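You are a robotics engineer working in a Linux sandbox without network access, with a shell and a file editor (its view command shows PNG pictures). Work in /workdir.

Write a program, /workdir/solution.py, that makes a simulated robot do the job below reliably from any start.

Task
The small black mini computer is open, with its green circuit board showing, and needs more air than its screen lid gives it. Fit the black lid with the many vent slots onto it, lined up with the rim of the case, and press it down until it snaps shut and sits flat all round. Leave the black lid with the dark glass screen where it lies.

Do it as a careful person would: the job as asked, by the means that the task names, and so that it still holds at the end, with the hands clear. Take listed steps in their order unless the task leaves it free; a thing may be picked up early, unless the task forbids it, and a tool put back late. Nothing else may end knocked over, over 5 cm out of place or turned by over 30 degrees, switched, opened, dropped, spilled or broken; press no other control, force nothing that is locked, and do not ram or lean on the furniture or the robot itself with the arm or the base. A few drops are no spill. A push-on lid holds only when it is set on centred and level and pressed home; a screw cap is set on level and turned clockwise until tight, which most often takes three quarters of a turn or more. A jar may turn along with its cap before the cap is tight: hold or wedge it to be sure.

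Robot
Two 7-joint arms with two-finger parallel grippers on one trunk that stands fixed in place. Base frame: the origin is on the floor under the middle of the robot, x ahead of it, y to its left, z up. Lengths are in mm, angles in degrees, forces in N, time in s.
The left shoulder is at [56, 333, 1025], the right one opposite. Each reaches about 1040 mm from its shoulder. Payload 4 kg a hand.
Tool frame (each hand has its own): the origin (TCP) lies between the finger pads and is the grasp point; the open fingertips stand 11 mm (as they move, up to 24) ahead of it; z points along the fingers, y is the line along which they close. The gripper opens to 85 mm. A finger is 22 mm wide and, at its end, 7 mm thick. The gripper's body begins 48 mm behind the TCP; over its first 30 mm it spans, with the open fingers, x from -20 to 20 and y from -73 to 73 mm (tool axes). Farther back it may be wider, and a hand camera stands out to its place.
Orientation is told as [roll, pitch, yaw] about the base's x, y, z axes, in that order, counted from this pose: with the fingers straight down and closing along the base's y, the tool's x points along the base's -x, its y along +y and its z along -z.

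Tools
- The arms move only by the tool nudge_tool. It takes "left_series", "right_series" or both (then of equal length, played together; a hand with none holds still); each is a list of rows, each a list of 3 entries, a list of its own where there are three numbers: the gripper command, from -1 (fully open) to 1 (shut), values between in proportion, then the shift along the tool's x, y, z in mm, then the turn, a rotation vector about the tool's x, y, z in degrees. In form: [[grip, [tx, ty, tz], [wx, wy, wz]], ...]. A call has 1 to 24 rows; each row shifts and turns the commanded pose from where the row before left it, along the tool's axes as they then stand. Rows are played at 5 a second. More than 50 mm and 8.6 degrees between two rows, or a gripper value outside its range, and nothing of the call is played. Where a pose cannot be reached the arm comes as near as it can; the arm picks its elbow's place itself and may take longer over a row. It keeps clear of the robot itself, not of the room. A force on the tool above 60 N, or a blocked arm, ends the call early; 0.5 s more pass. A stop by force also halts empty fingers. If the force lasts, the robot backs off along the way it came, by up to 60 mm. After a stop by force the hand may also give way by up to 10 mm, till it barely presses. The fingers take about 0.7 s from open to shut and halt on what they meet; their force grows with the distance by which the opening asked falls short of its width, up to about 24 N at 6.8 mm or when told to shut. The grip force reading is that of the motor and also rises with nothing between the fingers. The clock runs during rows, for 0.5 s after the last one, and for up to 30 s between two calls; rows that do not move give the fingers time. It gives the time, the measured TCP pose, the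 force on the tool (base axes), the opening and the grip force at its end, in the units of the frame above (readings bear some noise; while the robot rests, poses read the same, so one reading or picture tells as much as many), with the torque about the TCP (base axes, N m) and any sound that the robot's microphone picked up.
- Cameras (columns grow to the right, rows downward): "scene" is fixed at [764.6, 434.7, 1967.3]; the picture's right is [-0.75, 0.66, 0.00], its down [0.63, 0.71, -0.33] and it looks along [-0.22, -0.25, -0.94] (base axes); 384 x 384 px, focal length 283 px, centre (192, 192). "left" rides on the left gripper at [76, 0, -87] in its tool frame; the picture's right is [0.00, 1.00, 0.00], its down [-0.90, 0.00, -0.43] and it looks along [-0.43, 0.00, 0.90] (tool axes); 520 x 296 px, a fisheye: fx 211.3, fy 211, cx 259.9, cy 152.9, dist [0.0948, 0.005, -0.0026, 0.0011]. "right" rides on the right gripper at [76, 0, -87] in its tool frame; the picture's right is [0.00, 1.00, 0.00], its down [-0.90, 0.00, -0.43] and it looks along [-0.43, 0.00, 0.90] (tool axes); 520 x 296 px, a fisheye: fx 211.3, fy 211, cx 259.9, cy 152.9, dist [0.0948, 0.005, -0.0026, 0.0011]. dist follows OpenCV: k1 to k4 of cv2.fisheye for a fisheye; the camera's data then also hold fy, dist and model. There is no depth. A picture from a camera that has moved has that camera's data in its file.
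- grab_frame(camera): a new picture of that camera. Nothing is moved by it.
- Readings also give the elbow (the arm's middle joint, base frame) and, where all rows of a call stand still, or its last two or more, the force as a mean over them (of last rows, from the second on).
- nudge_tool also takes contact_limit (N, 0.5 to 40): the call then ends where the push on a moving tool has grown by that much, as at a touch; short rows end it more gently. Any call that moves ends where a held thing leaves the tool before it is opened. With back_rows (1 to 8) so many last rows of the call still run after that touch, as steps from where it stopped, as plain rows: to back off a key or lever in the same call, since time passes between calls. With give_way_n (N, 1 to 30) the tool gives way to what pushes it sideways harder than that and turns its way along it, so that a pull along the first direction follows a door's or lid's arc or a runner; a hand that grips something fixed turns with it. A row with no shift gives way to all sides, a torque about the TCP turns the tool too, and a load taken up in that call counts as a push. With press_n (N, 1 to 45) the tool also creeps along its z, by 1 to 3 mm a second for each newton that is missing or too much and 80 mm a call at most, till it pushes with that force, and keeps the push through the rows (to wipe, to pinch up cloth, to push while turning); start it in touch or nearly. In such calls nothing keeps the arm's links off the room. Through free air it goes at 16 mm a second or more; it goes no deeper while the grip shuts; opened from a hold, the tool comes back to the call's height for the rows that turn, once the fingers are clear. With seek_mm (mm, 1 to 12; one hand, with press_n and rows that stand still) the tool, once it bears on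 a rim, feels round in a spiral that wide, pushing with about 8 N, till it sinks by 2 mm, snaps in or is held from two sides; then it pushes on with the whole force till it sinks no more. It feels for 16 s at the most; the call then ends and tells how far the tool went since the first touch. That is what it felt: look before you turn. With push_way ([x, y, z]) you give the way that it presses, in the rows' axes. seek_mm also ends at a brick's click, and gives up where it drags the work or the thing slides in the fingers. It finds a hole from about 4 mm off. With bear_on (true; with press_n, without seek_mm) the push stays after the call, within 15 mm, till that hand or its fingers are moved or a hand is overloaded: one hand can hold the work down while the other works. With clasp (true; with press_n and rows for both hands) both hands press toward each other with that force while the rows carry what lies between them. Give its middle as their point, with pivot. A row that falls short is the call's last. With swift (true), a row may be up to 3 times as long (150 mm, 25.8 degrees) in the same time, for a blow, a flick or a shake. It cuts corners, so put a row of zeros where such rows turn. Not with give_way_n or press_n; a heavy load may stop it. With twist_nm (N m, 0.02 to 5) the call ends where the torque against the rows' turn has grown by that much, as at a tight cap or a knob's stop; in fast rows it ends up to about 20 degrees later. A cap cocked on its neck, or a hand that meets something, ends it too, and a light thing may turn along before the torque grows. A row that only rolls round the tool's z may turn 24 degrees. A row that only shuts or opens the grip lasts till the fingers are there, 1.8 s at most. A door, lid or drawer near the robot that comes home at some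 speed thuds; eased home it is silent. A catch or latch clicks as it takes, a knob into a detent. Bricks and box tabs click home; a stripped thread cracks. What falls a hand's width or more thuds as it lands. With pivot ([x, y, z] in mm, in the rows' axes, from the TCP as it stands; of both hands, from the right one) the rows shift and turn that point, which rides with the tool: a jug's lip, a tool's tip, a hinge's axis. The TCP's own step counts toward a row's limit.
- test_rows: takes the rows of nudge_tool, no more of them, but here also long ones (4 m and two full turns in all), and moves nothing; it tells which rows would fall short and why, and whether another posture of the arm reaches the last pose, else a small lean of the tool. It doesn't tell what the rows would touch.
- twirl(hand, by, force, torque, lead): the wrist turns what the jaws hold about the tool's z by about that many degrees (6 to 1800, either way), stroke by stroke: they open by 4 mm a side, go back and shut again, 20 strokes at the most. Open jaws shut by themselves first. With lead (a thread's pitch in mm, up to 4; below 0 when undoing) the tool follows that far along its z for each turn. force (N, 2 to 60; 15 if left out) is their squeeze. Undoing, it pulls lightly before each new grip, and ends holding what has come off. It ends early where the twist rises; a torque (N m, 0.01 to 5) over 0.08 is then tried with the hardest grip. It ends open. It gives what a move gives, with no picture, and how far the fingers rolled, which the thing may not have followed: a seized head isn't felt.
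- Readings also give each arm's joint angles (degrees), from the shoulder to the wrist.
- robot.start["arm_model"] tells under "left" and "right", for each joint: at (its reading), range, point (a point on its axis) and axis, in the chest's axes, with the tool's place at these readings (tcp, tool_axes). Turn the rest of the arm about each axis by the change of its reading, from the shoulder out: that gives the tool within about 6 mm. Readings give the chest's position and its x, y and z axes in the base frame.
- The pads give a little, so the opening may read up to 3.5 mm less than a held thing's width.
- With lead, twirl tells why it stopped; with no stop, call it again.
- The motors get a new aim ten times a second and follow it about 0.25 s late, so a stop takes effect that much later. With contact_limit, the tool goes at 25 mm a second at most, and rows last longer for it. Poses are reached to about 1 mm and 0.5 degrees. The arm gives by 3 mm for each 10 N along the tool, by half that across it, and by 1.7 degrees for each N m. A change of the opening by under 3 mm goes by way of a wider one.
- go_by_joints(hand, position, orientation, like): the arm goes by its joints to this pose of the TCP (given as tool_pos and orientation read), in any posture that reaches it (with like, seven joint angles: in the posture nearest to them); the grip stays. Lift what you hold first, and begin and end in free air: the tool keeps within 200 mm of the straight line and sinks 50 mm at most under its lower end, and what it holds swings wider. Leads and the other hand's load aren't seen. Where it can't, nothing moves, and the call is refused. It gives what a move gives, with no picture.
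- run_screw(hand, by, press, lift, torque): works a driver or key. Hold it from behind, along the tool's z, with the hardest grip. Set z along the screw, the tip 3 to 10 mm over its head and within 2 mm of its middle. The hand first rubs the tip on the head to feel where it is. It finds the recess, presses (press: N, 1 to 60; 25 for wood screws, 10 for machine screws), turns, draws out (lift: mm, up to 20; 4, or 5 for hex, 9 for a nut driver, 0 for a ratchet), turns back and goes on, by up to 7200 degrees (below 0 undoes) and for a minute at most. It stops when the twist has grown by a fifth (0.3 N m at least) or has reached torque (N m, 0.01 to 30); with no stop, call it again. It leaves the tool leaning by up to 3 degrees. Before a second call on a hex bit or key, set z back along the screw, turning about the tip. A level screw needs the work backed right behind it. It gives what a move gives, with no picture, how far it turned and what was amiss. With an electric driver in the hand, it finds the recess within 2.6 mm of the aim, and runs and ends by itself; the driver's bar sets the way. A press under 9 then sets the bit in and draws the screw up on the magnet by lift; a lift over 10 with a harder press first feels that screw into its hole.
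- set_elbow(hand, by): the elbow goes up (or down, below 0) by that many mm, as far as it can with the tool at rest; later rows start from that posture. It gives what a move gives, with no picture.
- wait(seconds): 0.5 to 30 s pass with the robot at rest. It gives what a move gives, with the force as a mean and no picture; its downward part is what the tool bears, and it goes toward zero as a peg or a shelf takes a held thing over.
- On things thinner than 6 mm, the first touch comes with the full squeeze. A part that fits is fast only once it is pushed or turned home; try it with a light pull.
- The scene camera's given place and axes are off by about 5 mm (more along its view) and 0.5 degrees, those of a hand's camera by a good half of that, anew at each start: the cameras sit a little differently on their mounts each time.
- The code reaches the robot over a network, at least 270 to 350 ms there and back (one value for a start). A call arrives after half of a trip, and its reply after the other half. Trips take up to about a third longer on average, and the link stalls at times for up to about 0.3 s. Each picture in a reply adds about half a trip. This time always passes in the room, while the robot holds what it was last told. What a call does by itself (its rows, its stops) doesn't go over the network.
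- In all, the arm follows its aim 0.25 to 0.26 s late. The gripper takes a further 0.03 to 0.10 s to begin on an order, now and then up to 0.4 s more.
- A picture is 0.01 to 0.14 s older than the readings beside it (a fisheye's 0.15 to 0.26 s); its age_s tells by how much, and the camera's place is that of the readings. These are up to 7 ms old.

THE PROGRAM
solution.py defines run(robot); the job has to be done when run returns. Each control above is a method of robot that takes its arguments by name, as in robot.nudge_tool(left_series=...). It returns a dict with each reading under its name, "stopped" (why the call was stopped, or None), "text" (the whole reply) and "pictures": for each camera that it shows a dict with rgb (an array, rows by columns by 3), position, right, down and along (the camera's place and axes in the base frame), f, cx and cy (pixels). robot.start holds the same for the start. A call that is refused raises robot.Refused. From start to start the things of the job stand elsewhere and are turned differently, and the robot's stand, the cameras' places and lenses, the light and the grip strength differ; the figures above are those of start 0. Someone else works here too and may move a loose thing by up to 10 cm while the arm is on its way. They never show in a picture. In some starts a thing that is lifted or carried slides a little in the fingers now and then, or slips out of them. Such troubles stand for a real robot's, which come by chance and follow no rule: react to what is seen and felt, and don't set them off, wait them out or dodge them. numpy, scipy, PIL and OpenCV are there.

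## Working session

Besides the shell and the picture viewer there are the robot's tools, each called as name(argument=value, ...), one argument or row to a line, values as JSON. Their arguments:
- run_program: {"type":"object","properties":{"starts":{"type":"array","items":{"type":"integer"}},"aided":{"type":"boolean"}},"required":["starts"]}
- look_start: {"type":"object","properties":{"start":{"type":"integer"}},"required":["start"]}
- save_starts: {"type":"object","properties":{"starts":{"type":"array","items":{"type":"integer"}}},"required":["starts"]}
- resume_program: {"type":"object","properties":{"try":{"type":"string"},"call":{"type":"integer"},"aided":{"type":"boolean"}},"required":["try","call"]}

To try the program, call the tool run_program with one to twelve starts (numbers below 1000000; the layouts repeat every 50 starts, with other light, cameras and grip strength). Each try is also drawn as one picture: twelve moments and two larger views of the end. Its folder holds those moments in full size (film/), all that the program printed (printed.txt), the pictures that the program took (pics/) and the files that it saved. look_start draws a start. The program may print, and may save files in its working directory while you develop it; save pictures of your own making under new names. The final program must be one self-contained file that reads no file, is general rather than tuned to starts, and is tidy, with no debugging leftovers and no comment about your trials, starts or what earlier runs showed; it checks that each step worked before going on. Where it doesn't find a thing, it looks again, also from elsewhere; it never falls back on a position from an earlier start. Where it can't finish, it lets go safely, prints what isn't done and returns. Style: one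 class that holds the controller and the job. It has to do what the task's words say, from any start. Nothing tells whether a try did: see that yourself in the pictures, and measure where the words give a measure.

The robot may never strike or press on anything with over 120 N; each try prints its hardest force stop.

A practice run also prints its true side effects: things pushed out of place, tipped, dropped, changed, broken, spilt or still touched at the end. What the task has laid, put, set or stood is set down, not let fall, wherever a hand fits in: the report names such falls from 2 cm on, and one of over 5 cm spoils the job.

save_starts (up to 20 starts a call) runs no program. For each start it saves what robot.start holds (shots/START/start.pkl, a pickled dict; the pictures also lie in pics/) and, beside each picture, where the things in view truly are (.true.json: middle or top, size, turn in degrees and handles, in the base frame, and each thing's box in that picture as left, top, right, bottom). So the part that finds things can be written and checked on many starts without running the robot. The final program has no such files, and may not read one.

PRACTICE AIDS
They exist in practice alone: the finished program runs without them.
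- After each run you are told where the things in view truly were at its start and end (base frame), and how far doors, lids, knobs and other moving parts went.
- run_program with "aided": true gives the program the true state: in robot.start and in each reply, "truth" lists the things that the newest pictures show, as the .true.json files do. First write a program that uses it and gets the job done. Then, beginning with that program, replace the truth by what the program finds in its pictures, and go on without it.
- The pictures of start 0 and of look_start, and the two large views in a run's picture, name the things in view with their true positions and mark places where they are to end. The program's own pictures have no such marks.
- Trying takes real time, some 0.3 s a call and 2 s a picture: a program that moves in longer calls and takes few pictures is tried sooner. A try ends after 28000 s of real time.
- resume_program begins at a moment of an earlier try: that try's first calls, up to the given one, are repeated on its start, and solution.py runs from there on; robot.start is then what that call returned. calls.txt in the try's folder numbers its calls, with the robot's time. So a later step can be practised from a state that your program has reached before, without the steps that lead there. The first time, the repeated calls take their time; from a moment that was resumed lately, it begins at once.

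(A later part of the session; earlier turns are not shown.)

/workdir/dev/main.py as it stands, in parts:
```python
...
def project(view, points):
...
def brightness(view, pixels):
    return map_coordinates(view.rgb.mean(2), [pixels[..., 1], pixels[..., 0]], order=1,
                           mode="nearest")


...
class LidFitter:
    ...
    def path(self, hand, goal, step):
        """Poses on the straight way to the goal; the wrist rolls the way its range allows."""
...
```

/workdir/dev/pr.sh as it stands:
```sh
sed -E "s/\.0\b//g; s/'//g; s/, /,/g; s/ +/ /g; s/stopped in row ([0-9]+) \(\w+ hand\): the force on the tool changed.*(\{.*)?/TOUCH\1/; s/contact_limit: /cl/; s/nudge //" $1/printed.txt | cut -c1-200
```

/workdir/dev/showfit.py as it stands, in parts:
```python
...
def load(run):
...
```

View /tmp/m.png

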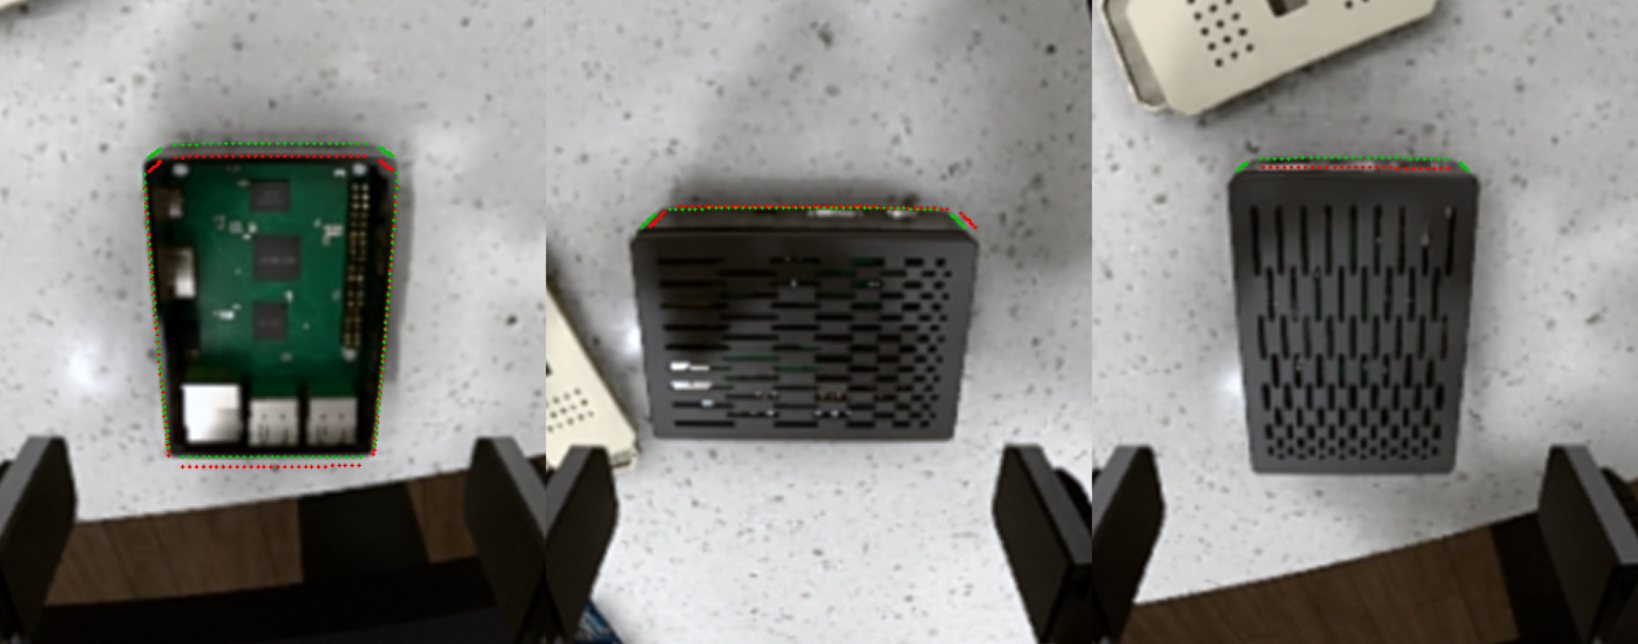

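```bash
cd /workdir && for s in 0 2 4 9 11; do echo "== $s"; bash dev/pr.sh runs/008_start$s | awk '/^TAKE_LID/{n=0;f=1} f{n++; if(n==3||n==4)print; if(/held \[/){print; f=0}}' | cut -c1-95; done;  bash dev/pr.sh runs/008_start0 | sed -n 150,166p | cut -c1-130;  bash dev/pr.sh runs/008_start4 | sed -n 160,176p | cut -c1-130
```

```text
== 0
 #80 183.6 r {cl4} [730.4,-203.6,919] [-0.1,0,-89.9] F[0.2,-0.4,-0.2] gap 74.4 q[10,61,-5,29,4,
 #81 185.1 r [730.6,-203.6,919.3] [-0.1,0,-89.9] F[-0.2,-0.9,0.1] gap 60.7 q[10,61,-5,28,4,90,7
 held [-0.44,-0.12,16.78] [-0. 0. -0.1]
 #98 221.2 r {cl4} [658.3,-25.4,919.3] [-0.1,-0.2,-89.7] F[-0.2,0.6,0.7] gap 74.4 q[24,59,-10,3
 #99 223.1 r [658.4,-25.4,919.7] [0,-0.2,-89.7] F[0.1,-0.9,0.6] gap 61 q[24,59,-10,34,9,87,60] 
 held [-0.43,-0.12,17.32] [ 0.2 0. -0. ]
 #139 304.3 l {cl4} [637.9,26.3,919.9] [-0.1,-0.1,90.2] F[0.3,0.4,0.3] gap 74.5 q[19,57,-27,43,
 #140 305.8 l [638,26.3,920.3] [-0.1,-0.1,90.2] F[-0.3,0.5,0.5] gap 61.1 q[19,57,-27,43,22,84,5
 held [0.21,0.15,17.65] [-0.1 -0.1 -0. ]
== 2
 #44 113 r {cl4} [731.9,-203,920] [0.2,-0.2,-90.2] F[-0.3,0.5,0.2] gap 74.1 q[8,62,-12,28,11,90
 #45 114.7 r [731.9,-202.9,920.3] [0.2,-0.2,-90.2] F[0,-1,0.1] gap 61 q[8,62,-13,28,11,90,76] 
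 held [-0.57,-0.03,17.8] [ 0.3 0.1 -0.1]
 #70 159.8 l {cl4} [642.8,-20.4,919.8] [0.3,0.2,90] F[-0.4,0.3,0.3] gap 74.6 q[27,62,-19,29,17,
 #71 161.3 l [642.7,-20.5,919.9] [0.3,0.1,90] F[0.1,-0.7,0.8] gap 60.8 q[27,62,-19,29,17,91,54]
 held [-0.68,-0.09,17.68] [-0.3 0.1 0. ]
 #95 206.3 l {cl4} [703.6,202.6,920] [0,-0.1,161] F[0.3,-0.7,0.2] gap 73.8 q[7,56,-12,41,10,84,
 #96 207.8 l [703.7,202.6,920.3] [-0.1,-0.1,161] F[0.3,0.6,0.2] gap 60.8 q[7,56,-12,41,10,84,4]
 held [-0.35,-0.04,17.94] [-0.3 0. 0. ]
 #120 251.9 l {cl4} [703.5,202.9,920.4] [0,0,160.8] F[0.5,0.3,-0.4] gap 73.8 q[6,56,-16,42,13,8
 #121 253.7 l [703.5,202.9,920.7] [0.1,0,160.8] F[0.4,-0.1,0] gap 61.1 q[6,56,-16,42,13,84,3] 
 held [-0.67,-0.08,18.31] [-0.2 0. -0.1]
 #145 300 l {cl4} [635.6,-10.1,919.9] [0,-0.2,160.9] F[-0.2,-0.3,0.2] gap 74.1 q[28,58,-10,36,9
 #146 301.5 l [635.3,-10.1,919.9] [0,-0.2,160.9] F[0,-0.2,0.1] gap 60.7 q[28,58,-10,36,9,87,-15
 held [1.02,-0.09,17.55] [-0. 0. 0.]
== 4
 #83 177.3 r {cl4} [716.3,-149.8,920.7] [0.1,-0.1,-90.1] F[-0.6,-0.2,1.1] gap 74 q[14,61,-6,30,
 #84 178.9 r [716.2,-149.6,920.5] [0.1,-0.1,-90] F[-0.2,-0.4,-0.5] gap 61 q[14,61,-6,30,5,90,73
 held [-0.71,-0.19,17.85] [ 0.2 -0. -0.2]
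 #105 216.6 r {cl4} [705,-131.4,919.7] [0,0,-90.7] F[-0.2,0.2,-0.4] gap 73.9 q[16,59,-3,33,2,88
 #106 218.2 r [704.9,-131.3,919.4] [0,-0.1,-90.7] F[0.9,-0.1,-0.2] gap 61 q[16,59,-3,33,2,88,71
 held [-1.02,-0.23,16.86] [ 0.1 -0. -0.2]
== 9
 #79 177.7 r {cl4} [735.8,-250.1,920.7] [-0.1,0.1,-90] F[0.3,-0.3,1.5] gap 74.7 q[4,61,-13,29,1
 #80 179.5 r [735.8,-250,920.5] [-0.1,0.1,-90] F[0.3,0.1,0.1] gap 60.8 q[4,61,-13,29,11,90,80] 
 held [0.26,0.15,18.72] [-0.5 0. -0.1]
 #101 222.8 l {cl4} [625.6,-43.3,921.8] [0,0.1,90] F[0.1,-0.3,-0.8] gap 74.2 q[35,60,5,32,-5,89
 #102 224.4 l [626.3,-43.7,925.9] [-0.1,0.2,90] F[-0.1,-0.6,3.7] gap 49.6 q[35,60,5,31,-5,89,58
 #122 269.7 l {cl4} [625.8,-42.3,920] [0,-0.2,90.3] F[-0.1,-0.3,0.4] gap 74.4 q[34,60,4,32,-3,8
 #123 271.4 l [625.9,-42.4,920.5] [-0.1,-0.2,90.3] F[0.3,0,1.2] gap 60.8 q[34,60,4,32,-3,89,57]
 held [0.43,0.22,18.47] [-0.1 -0. -0. ]
 #150 325.4 l {cl4} [657.9,211.4,920.6] [-0.1,0.2,-116.2] F[0,0.1,-0.4] gap 74.2 q[19,47,17,59,
 #151 326.8 l [657.9,211.4,920.6] [-0.1,0.2,-116.2] F[0.2,0,-0.1] gap 60.9 q[19,47,17,59,-12,76
 held [0.39,0.19,18.57] [-0.5 0. 0. ]
 #177 375.8 l {cl4} [672.9,205.4,920.1] [-0.2,-0.2,-116.5] F[0.2,-0.1,-0.7] gap 73.9 q[18,50,15
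 #178 377.5 l [672.9,205.4,920.2] [-0.2,-0.2,-116.5] F[0.4,0.7,0.3] gap 60.7 q[18,50,15,54,-12,
 held [-0.22,0.21,18.25] [-0. 0. 0.1]
 #204 427 l {cl4} [666.2,209.1,920.8] [-0.1,-0.2,-116.5] F[0.2,-1,1] gap 73.8 q[18,48,16,56,-12
 #205 428.6 l [666.3,209.1,921] [0,-0.2,-116.4] F[0.3,0.3,0.2] gap 60.7 q[18,48,16,56,-12,77,-6
 held [-0.74,0.18,18.97] [0.1 0. 0.1]
== 11
 #79 178.8 r {cl4} [726.8,-199.6,918] [-0.1,-0.1,-89.8] F[-0.2,0.2,0.6] gap 74.5 q[10,61,-5,30,
 #80 180.4 r [726.8,-199.4,918.8] [0,-0.1,-89.8] F[-0.2,-0.8,0.9] gap 60.7 q[10,60,-5,30,4,89,7
 held [-0.17,0.4,16.19] [0.1 0.1 0.1]
 #105 234 l {cl4} [612.6,65.1,920.8] [0.3,-0.1,90.4] F[0.3,0.7,0] gap 74.5 q[17,49,-21,56,16,77
 #106 235.7 l [612.6,65.1,920.8] [0.3,-0.1,90.4] F[-0.1,0,-0.1] gap 60.9 q[17,49,-21,56,16,77,5
 held [1.66,0.11,18.61] [-0. 0.1 -0.2]
 fit47 x1 L[ 730.5 -204. 902.5] yaw -0 tilt 0.1 share 1.00 slots 0.61
 held [-0.44,-0.12,16.78] [-0. 0. -0.1]
 #83 187.8 r [730.8,-203.1,952.8] [-0.1,0,-89.9] F[0.6,-0.6,-0.3] gap 60.7 q[10,62,-5,21,4,97,79] 
LAY_ASIDE right [638. 26.]
CARRY right [638. 26.] 180.20959317783803
 #84 191.8 r [637.2,26.7,951.5] [-0.1,0,-89.9] F[0.5,0.1,0.5] gap 49.2 q[31,61,-5,24,4,96,58] stopped in row 14 (right hand): the 
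Setback: the lid slipped out of the fingers
BACK_OFF
 #85 193.3 r [637.3,26.6,966] [-0.1,0,-89.8] F[-0.2,-1.1,0.5] gap 49.2 q[31,61,-5,20,4,99,58] 
SURVEY
 #86 198.1 r [350.9,-427.6,1100.6] [0.3,0,180] F[0.1,-0.9,-0.4] gap 49.2 q[0,-1,18,98,1,84,18] 
 #87 200.2 go_by r [350.2,-429.8,1099.6] [0.3,0,180] F[-0.9,-0.6,0] gap 49.2 q[0,-1,18,98,1,83,18] 
 #88 pic scene TRUE b [708,409,913] 177 t0 [900,925]
INSPECT right L[664. -16. 902.6] yaw 0 tilt 0
 #89 205.8 r [636.7,-28.7,1025] [-0.1,-0.1,-152.5] F[0.7,0,-0.1] gap 85.8 q[27,55,-2,23,1,102,0] 
 #90 pic right TRUE b [708,409,913] 177 t0 [900,925] TRUE v [658,-25,902] 0 t0 [900,905]
 fit48 x1 L[658.4 -25.3 902.6] yaw 0.5 tilt 0 share 1.00 slots 0.74
 #85 pic right TRUE b [498,98,913] 166 t0 [900,925] TRUE v [716,-150,903] 0 t0 [900,905]
 fit53 x1 L[ 716. -150.3 902.7] yaw -0.2 tilt 0.1 share 1.00 slots 0.55
 held [-0.71,-0.19,17.85] [ 0.2 -0. -0.2]
 #86 181.4 r [716.4,-149.9,953.5] [0.1,-0.1,-90] F[0.6,-0.3,-0.6] gap 61 q[14,61,-6,23,5,96,74] 
SEAT_LID right
CARRY right [498.2 97.8 912.7] 165.56275071340846
 #87 183.6 r [658.6,-57.3,953.9] [0.1,-0.1,-94] F[-0.8,2,-0.2] gap 49.3 q[23,55,-6,36,5,89,60] stopped in row 7 (right hand): the 
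Setback: the lid slipped out of the fingers
BACK_OFF
 #88 185 r [660.5,-58.6,964.9] [0.1,-0.2,-94.2] F[0.4,-0.2,1.2] gap 49.3 q[23,55,-6,33,5,92,60] 
SURVEY
 #89 188.6 r [348.4,-427.9,1099.9] [0,0.2,179.6] F[1.3,0.7,0.8] gap 49.3 q[-2,-2,16,98,0,83,18] 
 #90 189.6 go_by r [350.6,-429.1,1100.1] [0,0.1,179.7] F[-0.5,-0.4,-0.3] gap 49.3 q[-2,-1,16,98,0,83,18] 
 #91 pic scene TRUE b [498,98,913] 166 t0 [900,925]
INSPECT right L[ 708. -130. 902.6] yaw 0 tilt 0
 #92 194.7 r [678.6,-140.4,1024.8] [0.1,0,-163.1] F[0.7,0.1,0.6] gap 85.2 q[18,53,4,26,-3,101,1] 
 #93 pic right TRUE b [498,98,913] 166 t0 [900,925] TRUE v [705,-132,902] -1 t0 [900,905]
```

```bash
cd /workdir && for s in 4 9 11; do bash dev/pr.sh runs/008_start$s | tail -n 42 | grep -v " pic " | cut -c1-125 | head -32; done
```

```text
 #109 224.1 r [580.3,60.5,953.5] [0.1,-0.1,-100.2] F[0.8,-0.3,0.5] gap 61 q[37,53,1,40,0,87,43] 
 #110 226.1 r [497.8,98.9,953.4] [0.1,-0.1,-103.9] F[-0.5,0.5,-1] gap 61 q[45,46,1,54,0,80,32] 
SEE_HELD right
 fit67 x1 L[497.5 98.2 936.5] yaw -14.1 tilt 0.3 share 0.70 slots 0.50
 held [-0.69,-0.21,16.91] [-0.2 -0.1 -0.2]
 fit68 x1 C[497.8 97.7 912.7] yaw 165.5 tilt 0 share 1.00 
SET_LID right L[497.8 97.7 929.5] yaw 165.5 tilt 0
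 #112 227.9 r [497.2,98.5,952.1] [0.1,-0.1,-103.9] F[-0.6,0.6,0.3] gap 61 q[45,46,1,54,0,80,32] 
 #113 232.3 r {cl4} [497.8,98,946.6] [0.1,-0.1,-103.9] F[-0.8,-0.6,0.2] gap 61 q[45,46,1,55,0,79,32] TOUCH18
 #114 233.7 r [497.8,98,946.6] [0.1,-0.1,-103.9] F[-0.1,0,0] gap 74.2 q[45,46,1,55,0,79,32] 
 #115 234.9 r [497.6,97.9,957.1] [0.1,-0.1,-103.9] F[-0.5,-0.4,0.1] gap 74.2 q[45,46,1,54,0,81,32] 
SEE_STACK right
 #116 238.4 r [484.7,99.5,981.1] [-0.1,0,165.7] F[-0.1,0.1,0] gap 84.6 q[53,44,19,54,-13,84,-52] 
 #118 242.2 r [493.3,85.2,982.2] [0.2,0,-104.2] F[-0.7,-0.3,0.3] gap 84.6 q[44,43,0,54,0,82,32] 
 fit69 x2 L[497.5 97.2 929.7] yaw -14.1 tilt 0.2 share 0.61 slots 0.69
 fit70 x2 C[497.8 97.3 912.7] yaw 165.3 tilt 0 share 1.00 
 see_stack -> True
PRESS_LID right
 #120 245 r [493.2,85.2,981.8] [0.2,0,-104.3] F[-0.1,-0.3,1] gap 0.1 q[44,43,0,54,0,82,32] 
PRESS_AT right 0 (22,32,42)
 #121 246.4 r [496.1,97.1,960.1] [0.2,0,-104.3] F[0.9,-0.4,-0.6] gap 0.1 q[45,45,0,54,0,81,32] 
 #122 249.2 r {cl4} [497.1,96.7,955.7] [0.2,0,-104.3] F[0.2,-0.3,1.4] gap 0.1 q[44,46,0,54,0,80,32] TOUCH10
 #123 251.6 r {press_n: 22} [497.2,96.8,953.9] [0.4,0.4,-104.7] F[-3.6,-4.5,22.1] gap 0.1 q[44,45,0,55,0,79,31] {heard: snap}
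 #124 253.4 r [497.5,97,954.4] [-0.1,0,-104.6] F[0,-0.9,2.6] gap 0.1 q[44,46,0,54,0,80,31] 
 press_at -> 930.4604487197167
SEE_STACK right
 #125 256.8 r [485.5,100.4,981.9] [-0.1,0.1,165.3] F[-0.6,0,-0.2] gap 84.9 q[53,44,18,53,-13,84,-53] 
 #127 260.7 r [493.9,84.9,981.6] [0.3,0.1,-104.5] F[0,-0.2,-0.8] gap 84.9 q[44,43,0,54,0,82,32] 
 fit71 x2 L[497.9 98.1 928.7] yaw -14.1 tilt 0.4 share 0.62 slots 0.66
 fit72 x2 C[498.1 97.8 912.7] yaw 165.3 tilt 0 share 1.00 
 see_stack -> True
 press_lid -> True
CARRY left [613. 103.1 912.7] 153.79267044793073
 #208 433.6 l [612.8,105,955.4] [0,-0.2,-116.4] F[0.2,-1,-0.7] gap 60.7 q[30,44,18,59,-13,79,-78] 
SEE_HELD left
 fit116 x1 L[612.5 104. 936.2] yaw -26.4 tilt 0.1 share 1.00 slots 0.52
 held [-1.01,0.16,19.19] [0.1 0. 0. ]
 fit117 x1 C[613.4 103.2 912.7] yaw 153.8 tilt 0 share 1.00 
SET_LID left L[613.4 103.2 929.5] yaw 153.8 tilt 0
 #210 435.4 l [613.3,105.1,954.5] [-0.1,-0.2,-116.4] F[0.5,1,-0.1] gap 60.7 q[30,44,18,59,-13,79,-78] 
 #211 440.6 l {cl4} [613.8,104.7,947.6] [0,-0.2,-116.5] F[0,0.6,0.4] gap 60.7 q[30,44,18,60,-13,78,-78] TOUCH22
 #212 442 l [613.9,104.7,947.6] [0,-0.2,-116] F[-0.2,-0.5,-0.1] gap 74 q[30,44,18,60,-13,78,-78] 
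 #213 443.2 l [614.2,104.4,955.5] [0,-0.2,-115.9] F[0.3,-1.7,0.5] gap 74 q[30,44,18,58,-13,79,-78] 
SEE_STACK left
 #214 446.6 l [601.6,109.6,980.9] [-0.1,0,153.9] F[-0.7,0.1,0.7] gap 85.1 q[21,41,-2,59,2,80,3] 
 #216 450.5 l [608.7,92.8,980.1] [-0.1,-0.1,-116.1] F[-0.2,-0.1,1.2] gap 85.1 q[31,43,17,55,-12,83,-80] 
 fit118 x2 L[613.5 103.7 928.3] yaw -26.4 tilt 0.1 share 1.00 slots 0.66
 fit119 x2 C[613.6 103.8 912.7] yaw 153.9 tilt 0 share 1.00 
 see_stack -> True
PRESS_LID left
 #218 453.3 l [608.7,93,980.5] [-0.1,-0.1,-116.2] F[0.1,-0.4,0.7] gap 0 q[31,43,17,55,-12,83,-80] 
PRESS_AT left 0 (22,32,42)
 #219 454.7 l [614.5,104.3,960.6] [-0.1,-0.1,-116.2] F[0.7,0.8,0.8] gap 0 q[30,44,17,58,-12,80,-79] 
 #220 457.7 l {cl4} [613.7,104.1,955.6] [-0.1,-0.1,-116.2] F[0.6,0.3,1.4] gap 0 q[30,44,17,59,-12,79,-79] TOUCH11
 #221 460.1 l {press_n: 22} [613.5,104,954] [0.5,-0.1,-116.2] F[-5.7,2,23.1] gap 0 q[30,44,17,60,-12,78,-78] {heard: snap}
 #222 461.9 l [613.8,103.9,954.5] [-0.1,-0.1,-116.2] F[1.6,0.3,1.1] gap 0 q[30,44,17,59,-12,79,-79] 
 press_at -> 930.5604487197168
SEE_STACK left
 #223 465.3 l [602.3,109.4,981.2] [-0.2,0.1,154] F[-0.2,0.4,0.4] gap 85.1 q[21,41,-3,59,2,80,2] 
 #225 469.2 l [607.8,92.1,980.4] [0.1,0.1,-116] F[-1.1,-0.2,-1.1] gap 85.1 q[31,43,16,56,-11,82,-81] 
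 fit120 x2 L[613.7 103.7 927.1] yaw -26.5 tilt 0.4 share 1.00 slots 0.73
 fit121 x2 C[614.2 103.8 912.7] yaw 153.9 tilt 0 share 1.00 
 see_stack -> True
 press_lid -> True
CARRY left [675.1 346.7 912.7] 169.40052997690506
 #109 243.7 l [673.5,346.3,955.5] [-0.1,0,-100.3] F[-1.3,0.4,0.8] gap 60.8 q[5,46,17,54,-12,82,-71] 
SEE_HELD left
 fit63 x1 L[673.9 347.9 936.6] yaw -10.5 tilt 0.2 share 1.00 slots 0.56
 held [1.59,0.1,18.95] [-0.1 0.1 -0.2]
 fit64 x1 C[675.3 346.7 912.7] yaw 169.7 tilt 0 share 1.00 
SET_LID left L[675.3 346.7 929.5] yaw 169.7 tilt 0
 #111 245.6 l [674.4,346,953.8] [-0.1,0,-99.8] F[0,0,0.3] gap 60.8 q[5,47,17,53,-12,82,-72] 
 #112 250.2 l {cl4} [674.8,345.8,947.9] [-0.1,0,-99.8] F[0.3,0.3,1.5] gap 60.8 q[5,47,17,54,-12,80,-72] TOUCH19
 #113 251.7 l [674.8,345.8,948] [-0.1,0,-99.8] F[-0.1,-0.5,-0.1] gap 73.9 q[5,47,17,54,-12,80,-72] 
 #114 252.9 l [674,345.6,956.8] [-0.1,0,-99.8] F[0.3,-0.3,0.1] gap 73.9 q[5,46,17,53,-12,82,-72] 
SEE_STACK left
 #115 256.4 l [662.4,351.3,980.5] [-0.1,0,170] F[0,0.6,-1.6] gap 85.3 q[-3,44,-2,53,2,83,11] 
 #117 260.4 l [673.9,336.3,982] [0,-0.2,-99.9] F[0,0.5,-0.6] gap 85.3 q[6,46,17,50,-12,86,-73] 
 fit65 x2 L[675.2 347. 928.6] yaw -10 tilt 0.4 share 1.00 slots 0.67
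 fit66 x2 C[675. 347.1 912.7] yaw 169.3 tilt 0 share 1.00 
 see_stack -> True
PRESS_LID left
 #119 263.2 l [673.9,336.5,981.9] [0,-0.2,-100] F[0.2,-0.1,-0.4] gap 0 q[6,46,17,50,-12,86,-73] 
PRESS_AT left 0 (22,32,42)
 #120 264.7 l [673.7,348.5,959.1] [0.1,-0.2,-100.4] F[-0.2,0.2,0.2] gap 0 q[5,46,16,53,-12,82,-71] 
 #121 267.5 l {cl4} [674.8,347.3,955.6] [0.1,-0.2,-100.5] F[-0.2,0.5,0.5] gap 0 q[5,47,16,53,-12,82,-71] TOUCH10
 #122 269.9 l {press_n: 22} [674.6,347.4,954] [0.8,-0.1,-100.5] F[-6.3,0.3,22.4] gap 0 q[5,46,16,55,-12,80,-71] {heard: snap}
 #123 271.8 l [675.1,347.6,954.3] [-0.2,-0.2,-100.5] F[-0.4,0.1,1.4] gap 0 q[5,47,16,53,-12,82,-71] 
 press_at -> 930.5604487197168
SEE_STACK left
 #124 275.2 l [661.8,349.4,980.5] [-0.2,0,169.2] F[-0.1,0.2,-0.1] gap 85.2 q[-3,44,-3,54,2,83,12] 
 #126 279.2 l [670.6,334.1,978.7] [0.1,0,-100.7] F[-0.2,0.5,-0.3] gap 85.2 q[6,45,16,52,-12,84,-72] 
 fit67 x2 L[677.6 346.3 927.5] yaw -10.2 tilt 0.8 share 1.00 slots 0.52
 fit68 x2 C[677.9 344.7 912.7] yaw 168.7 tilt 0 share 0.70 
 see_stack -> True
 press_lid -> True
```

```bash
cd /workdir && cat > /tmp/t.py <<'EOF'
import sys; sys.path.insert(0,'/workdir/dev')
from showfit import *
rows=[]
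for run,ns in (('008_start9',(57,60,116,118,120)),('008_start11',(40,63,65,67)),('008_start0',(47,48,83)),('008_start4',(53,67,69,71))):
    L=load('runs/'+run)
    for n in ns:
        vs,g,fr,mf,r,s=L[n]
        if r.size[2]>20: continue
        v=vs[-1]
        a,b=np.meshgrid(np.arange(-35,35,.4),np.arange(-48,48,.4))
        p=project(v,r.position+np.dstack([a,b,np.full(a.shape,2.6)])@r.axes.T)
        rows.append(np.clip(brightness(v,p)*400,0,255).astype(np.uint8))
while len(rows)%8: rows.append(rows[0]*0)
cv2.imwrite('/tmp/m.png',np.vstack([np.hstack(rows[i:i+8]) for i in range(0,len(rows),8)]))
EOF
python3 /tmp/t.py
```

```text
(no output)
```

View /tmp/m.png

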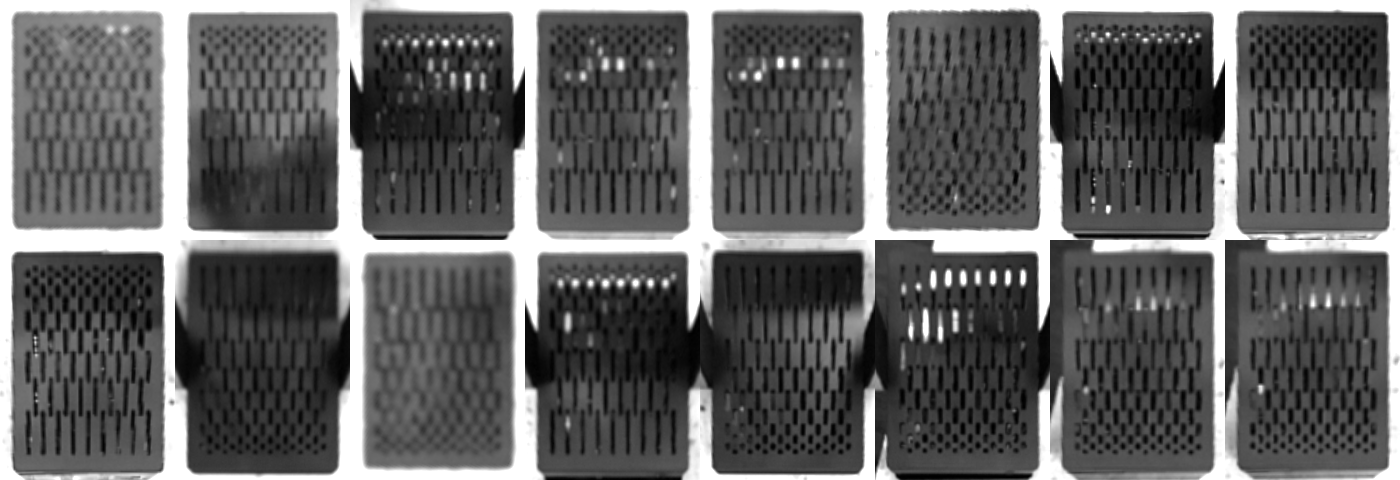

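```bash
cd /workdir && cat > /tmp/t.py <<'EOF'
import sys; sys.path.insert(0,'/workdir/dev')
from showfit import *
acc=[]
xs=np.arange(-32,32.01,.25); ys=np.arange(-45,45.01,.25)
a,b=np.meshgrid(xs,ys)
for run in ('008_start9','008_start11','008_start0','008_start4','008_start2','007_start1'):
    for vs,g,fr,mf,r,s in load('runs/'+run):
        if r.size[2]>20 or s<0.97 or len(vs)>1 or fr[2]>0: continue
        v=vs[0]
        if v.position[2]>1070: continue
        p=project(v,r.position+np.dstack([a,b,np.full(a.shape,2.6)])@r.axes.T)
        f=np.log(brightness(v,p)+.02).astype(np.float32)
        f=np.clip(f-cv2.GaussianBlur(f,(0,0),10),-.5,.5)
        if acc:
            if (f[::-1,::-1]*acc[0])[30:-30,30:-30].sum()>(f*acc[0])[30:-30,30:-30].sum(): f=f[::-1,::-1]
        acc.append(f)
m=np.mean(acc,0); print(len(acc))
cv2.imwrite('/tmp/m.png',cv2.resize(np.clip(128+m*300,0,255).astype(np.uint8),None,fx=2,fy=2))
w=np.abs(xs)<21
for P in np.arange(5.6,6.4,.05):
    c=(m[:,w]*np.exp(2j*np.pi*xs[w]/P)).mean(1); print(round(P,2),round(np.abs(c).mean(),4),end='; ')
c=(m[:,w]*np.cos(2*np.pi*xs[w]/6)).mean(1)
print(); print(ys[:-1][np.diff(np.sign(c))!=0]+.125); print(np.round(c[::4]*100).astype(int))
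EOF
python3 /tmp/t.py
```

```text
51
5.6 0.0762; 5.65 0.0849; 5.7 0.0926; 5.75 0.099; 5.8 0.1043; 5.85 0.1082; 5.9 0.1109; 5.95 0.1123; 6.0 0.1126; 6.05 0.1119; 6.1 0.1101; 6.15 0.1072; 6.2 0.1035; 6.25 0.0989; 6.3 0.0936; 6.35 0.0877; 6.4 0.0814; 
[-43.375 -39.625 -39.375 -20.875  -7.625   3.375  12.625  19.875  25.625
  30.125  33.375  35.875  39.375  42.625]
[  0   0   0   0   0   0   0  -2  -8 -13 -14 -14 -14 -14 -14 -13 -13 -13
 -13 -13 -14 -14 -13  -9  -1   5  12  15  15  15  15  15  15  15  15  16
  13   4  -5 -14 -16 -16 -16 -16 -16 -16 -16 -14  -4   8  16  18  18  18
  18  18  16   8  -8 -17 -18 -18 -18 -18 -14   3  16  19  18  18  12  -8
 -17 -18 -17  -3  15  18   9 -14 -15   4  11   3   0   0   0   0   0   0
   0]
```

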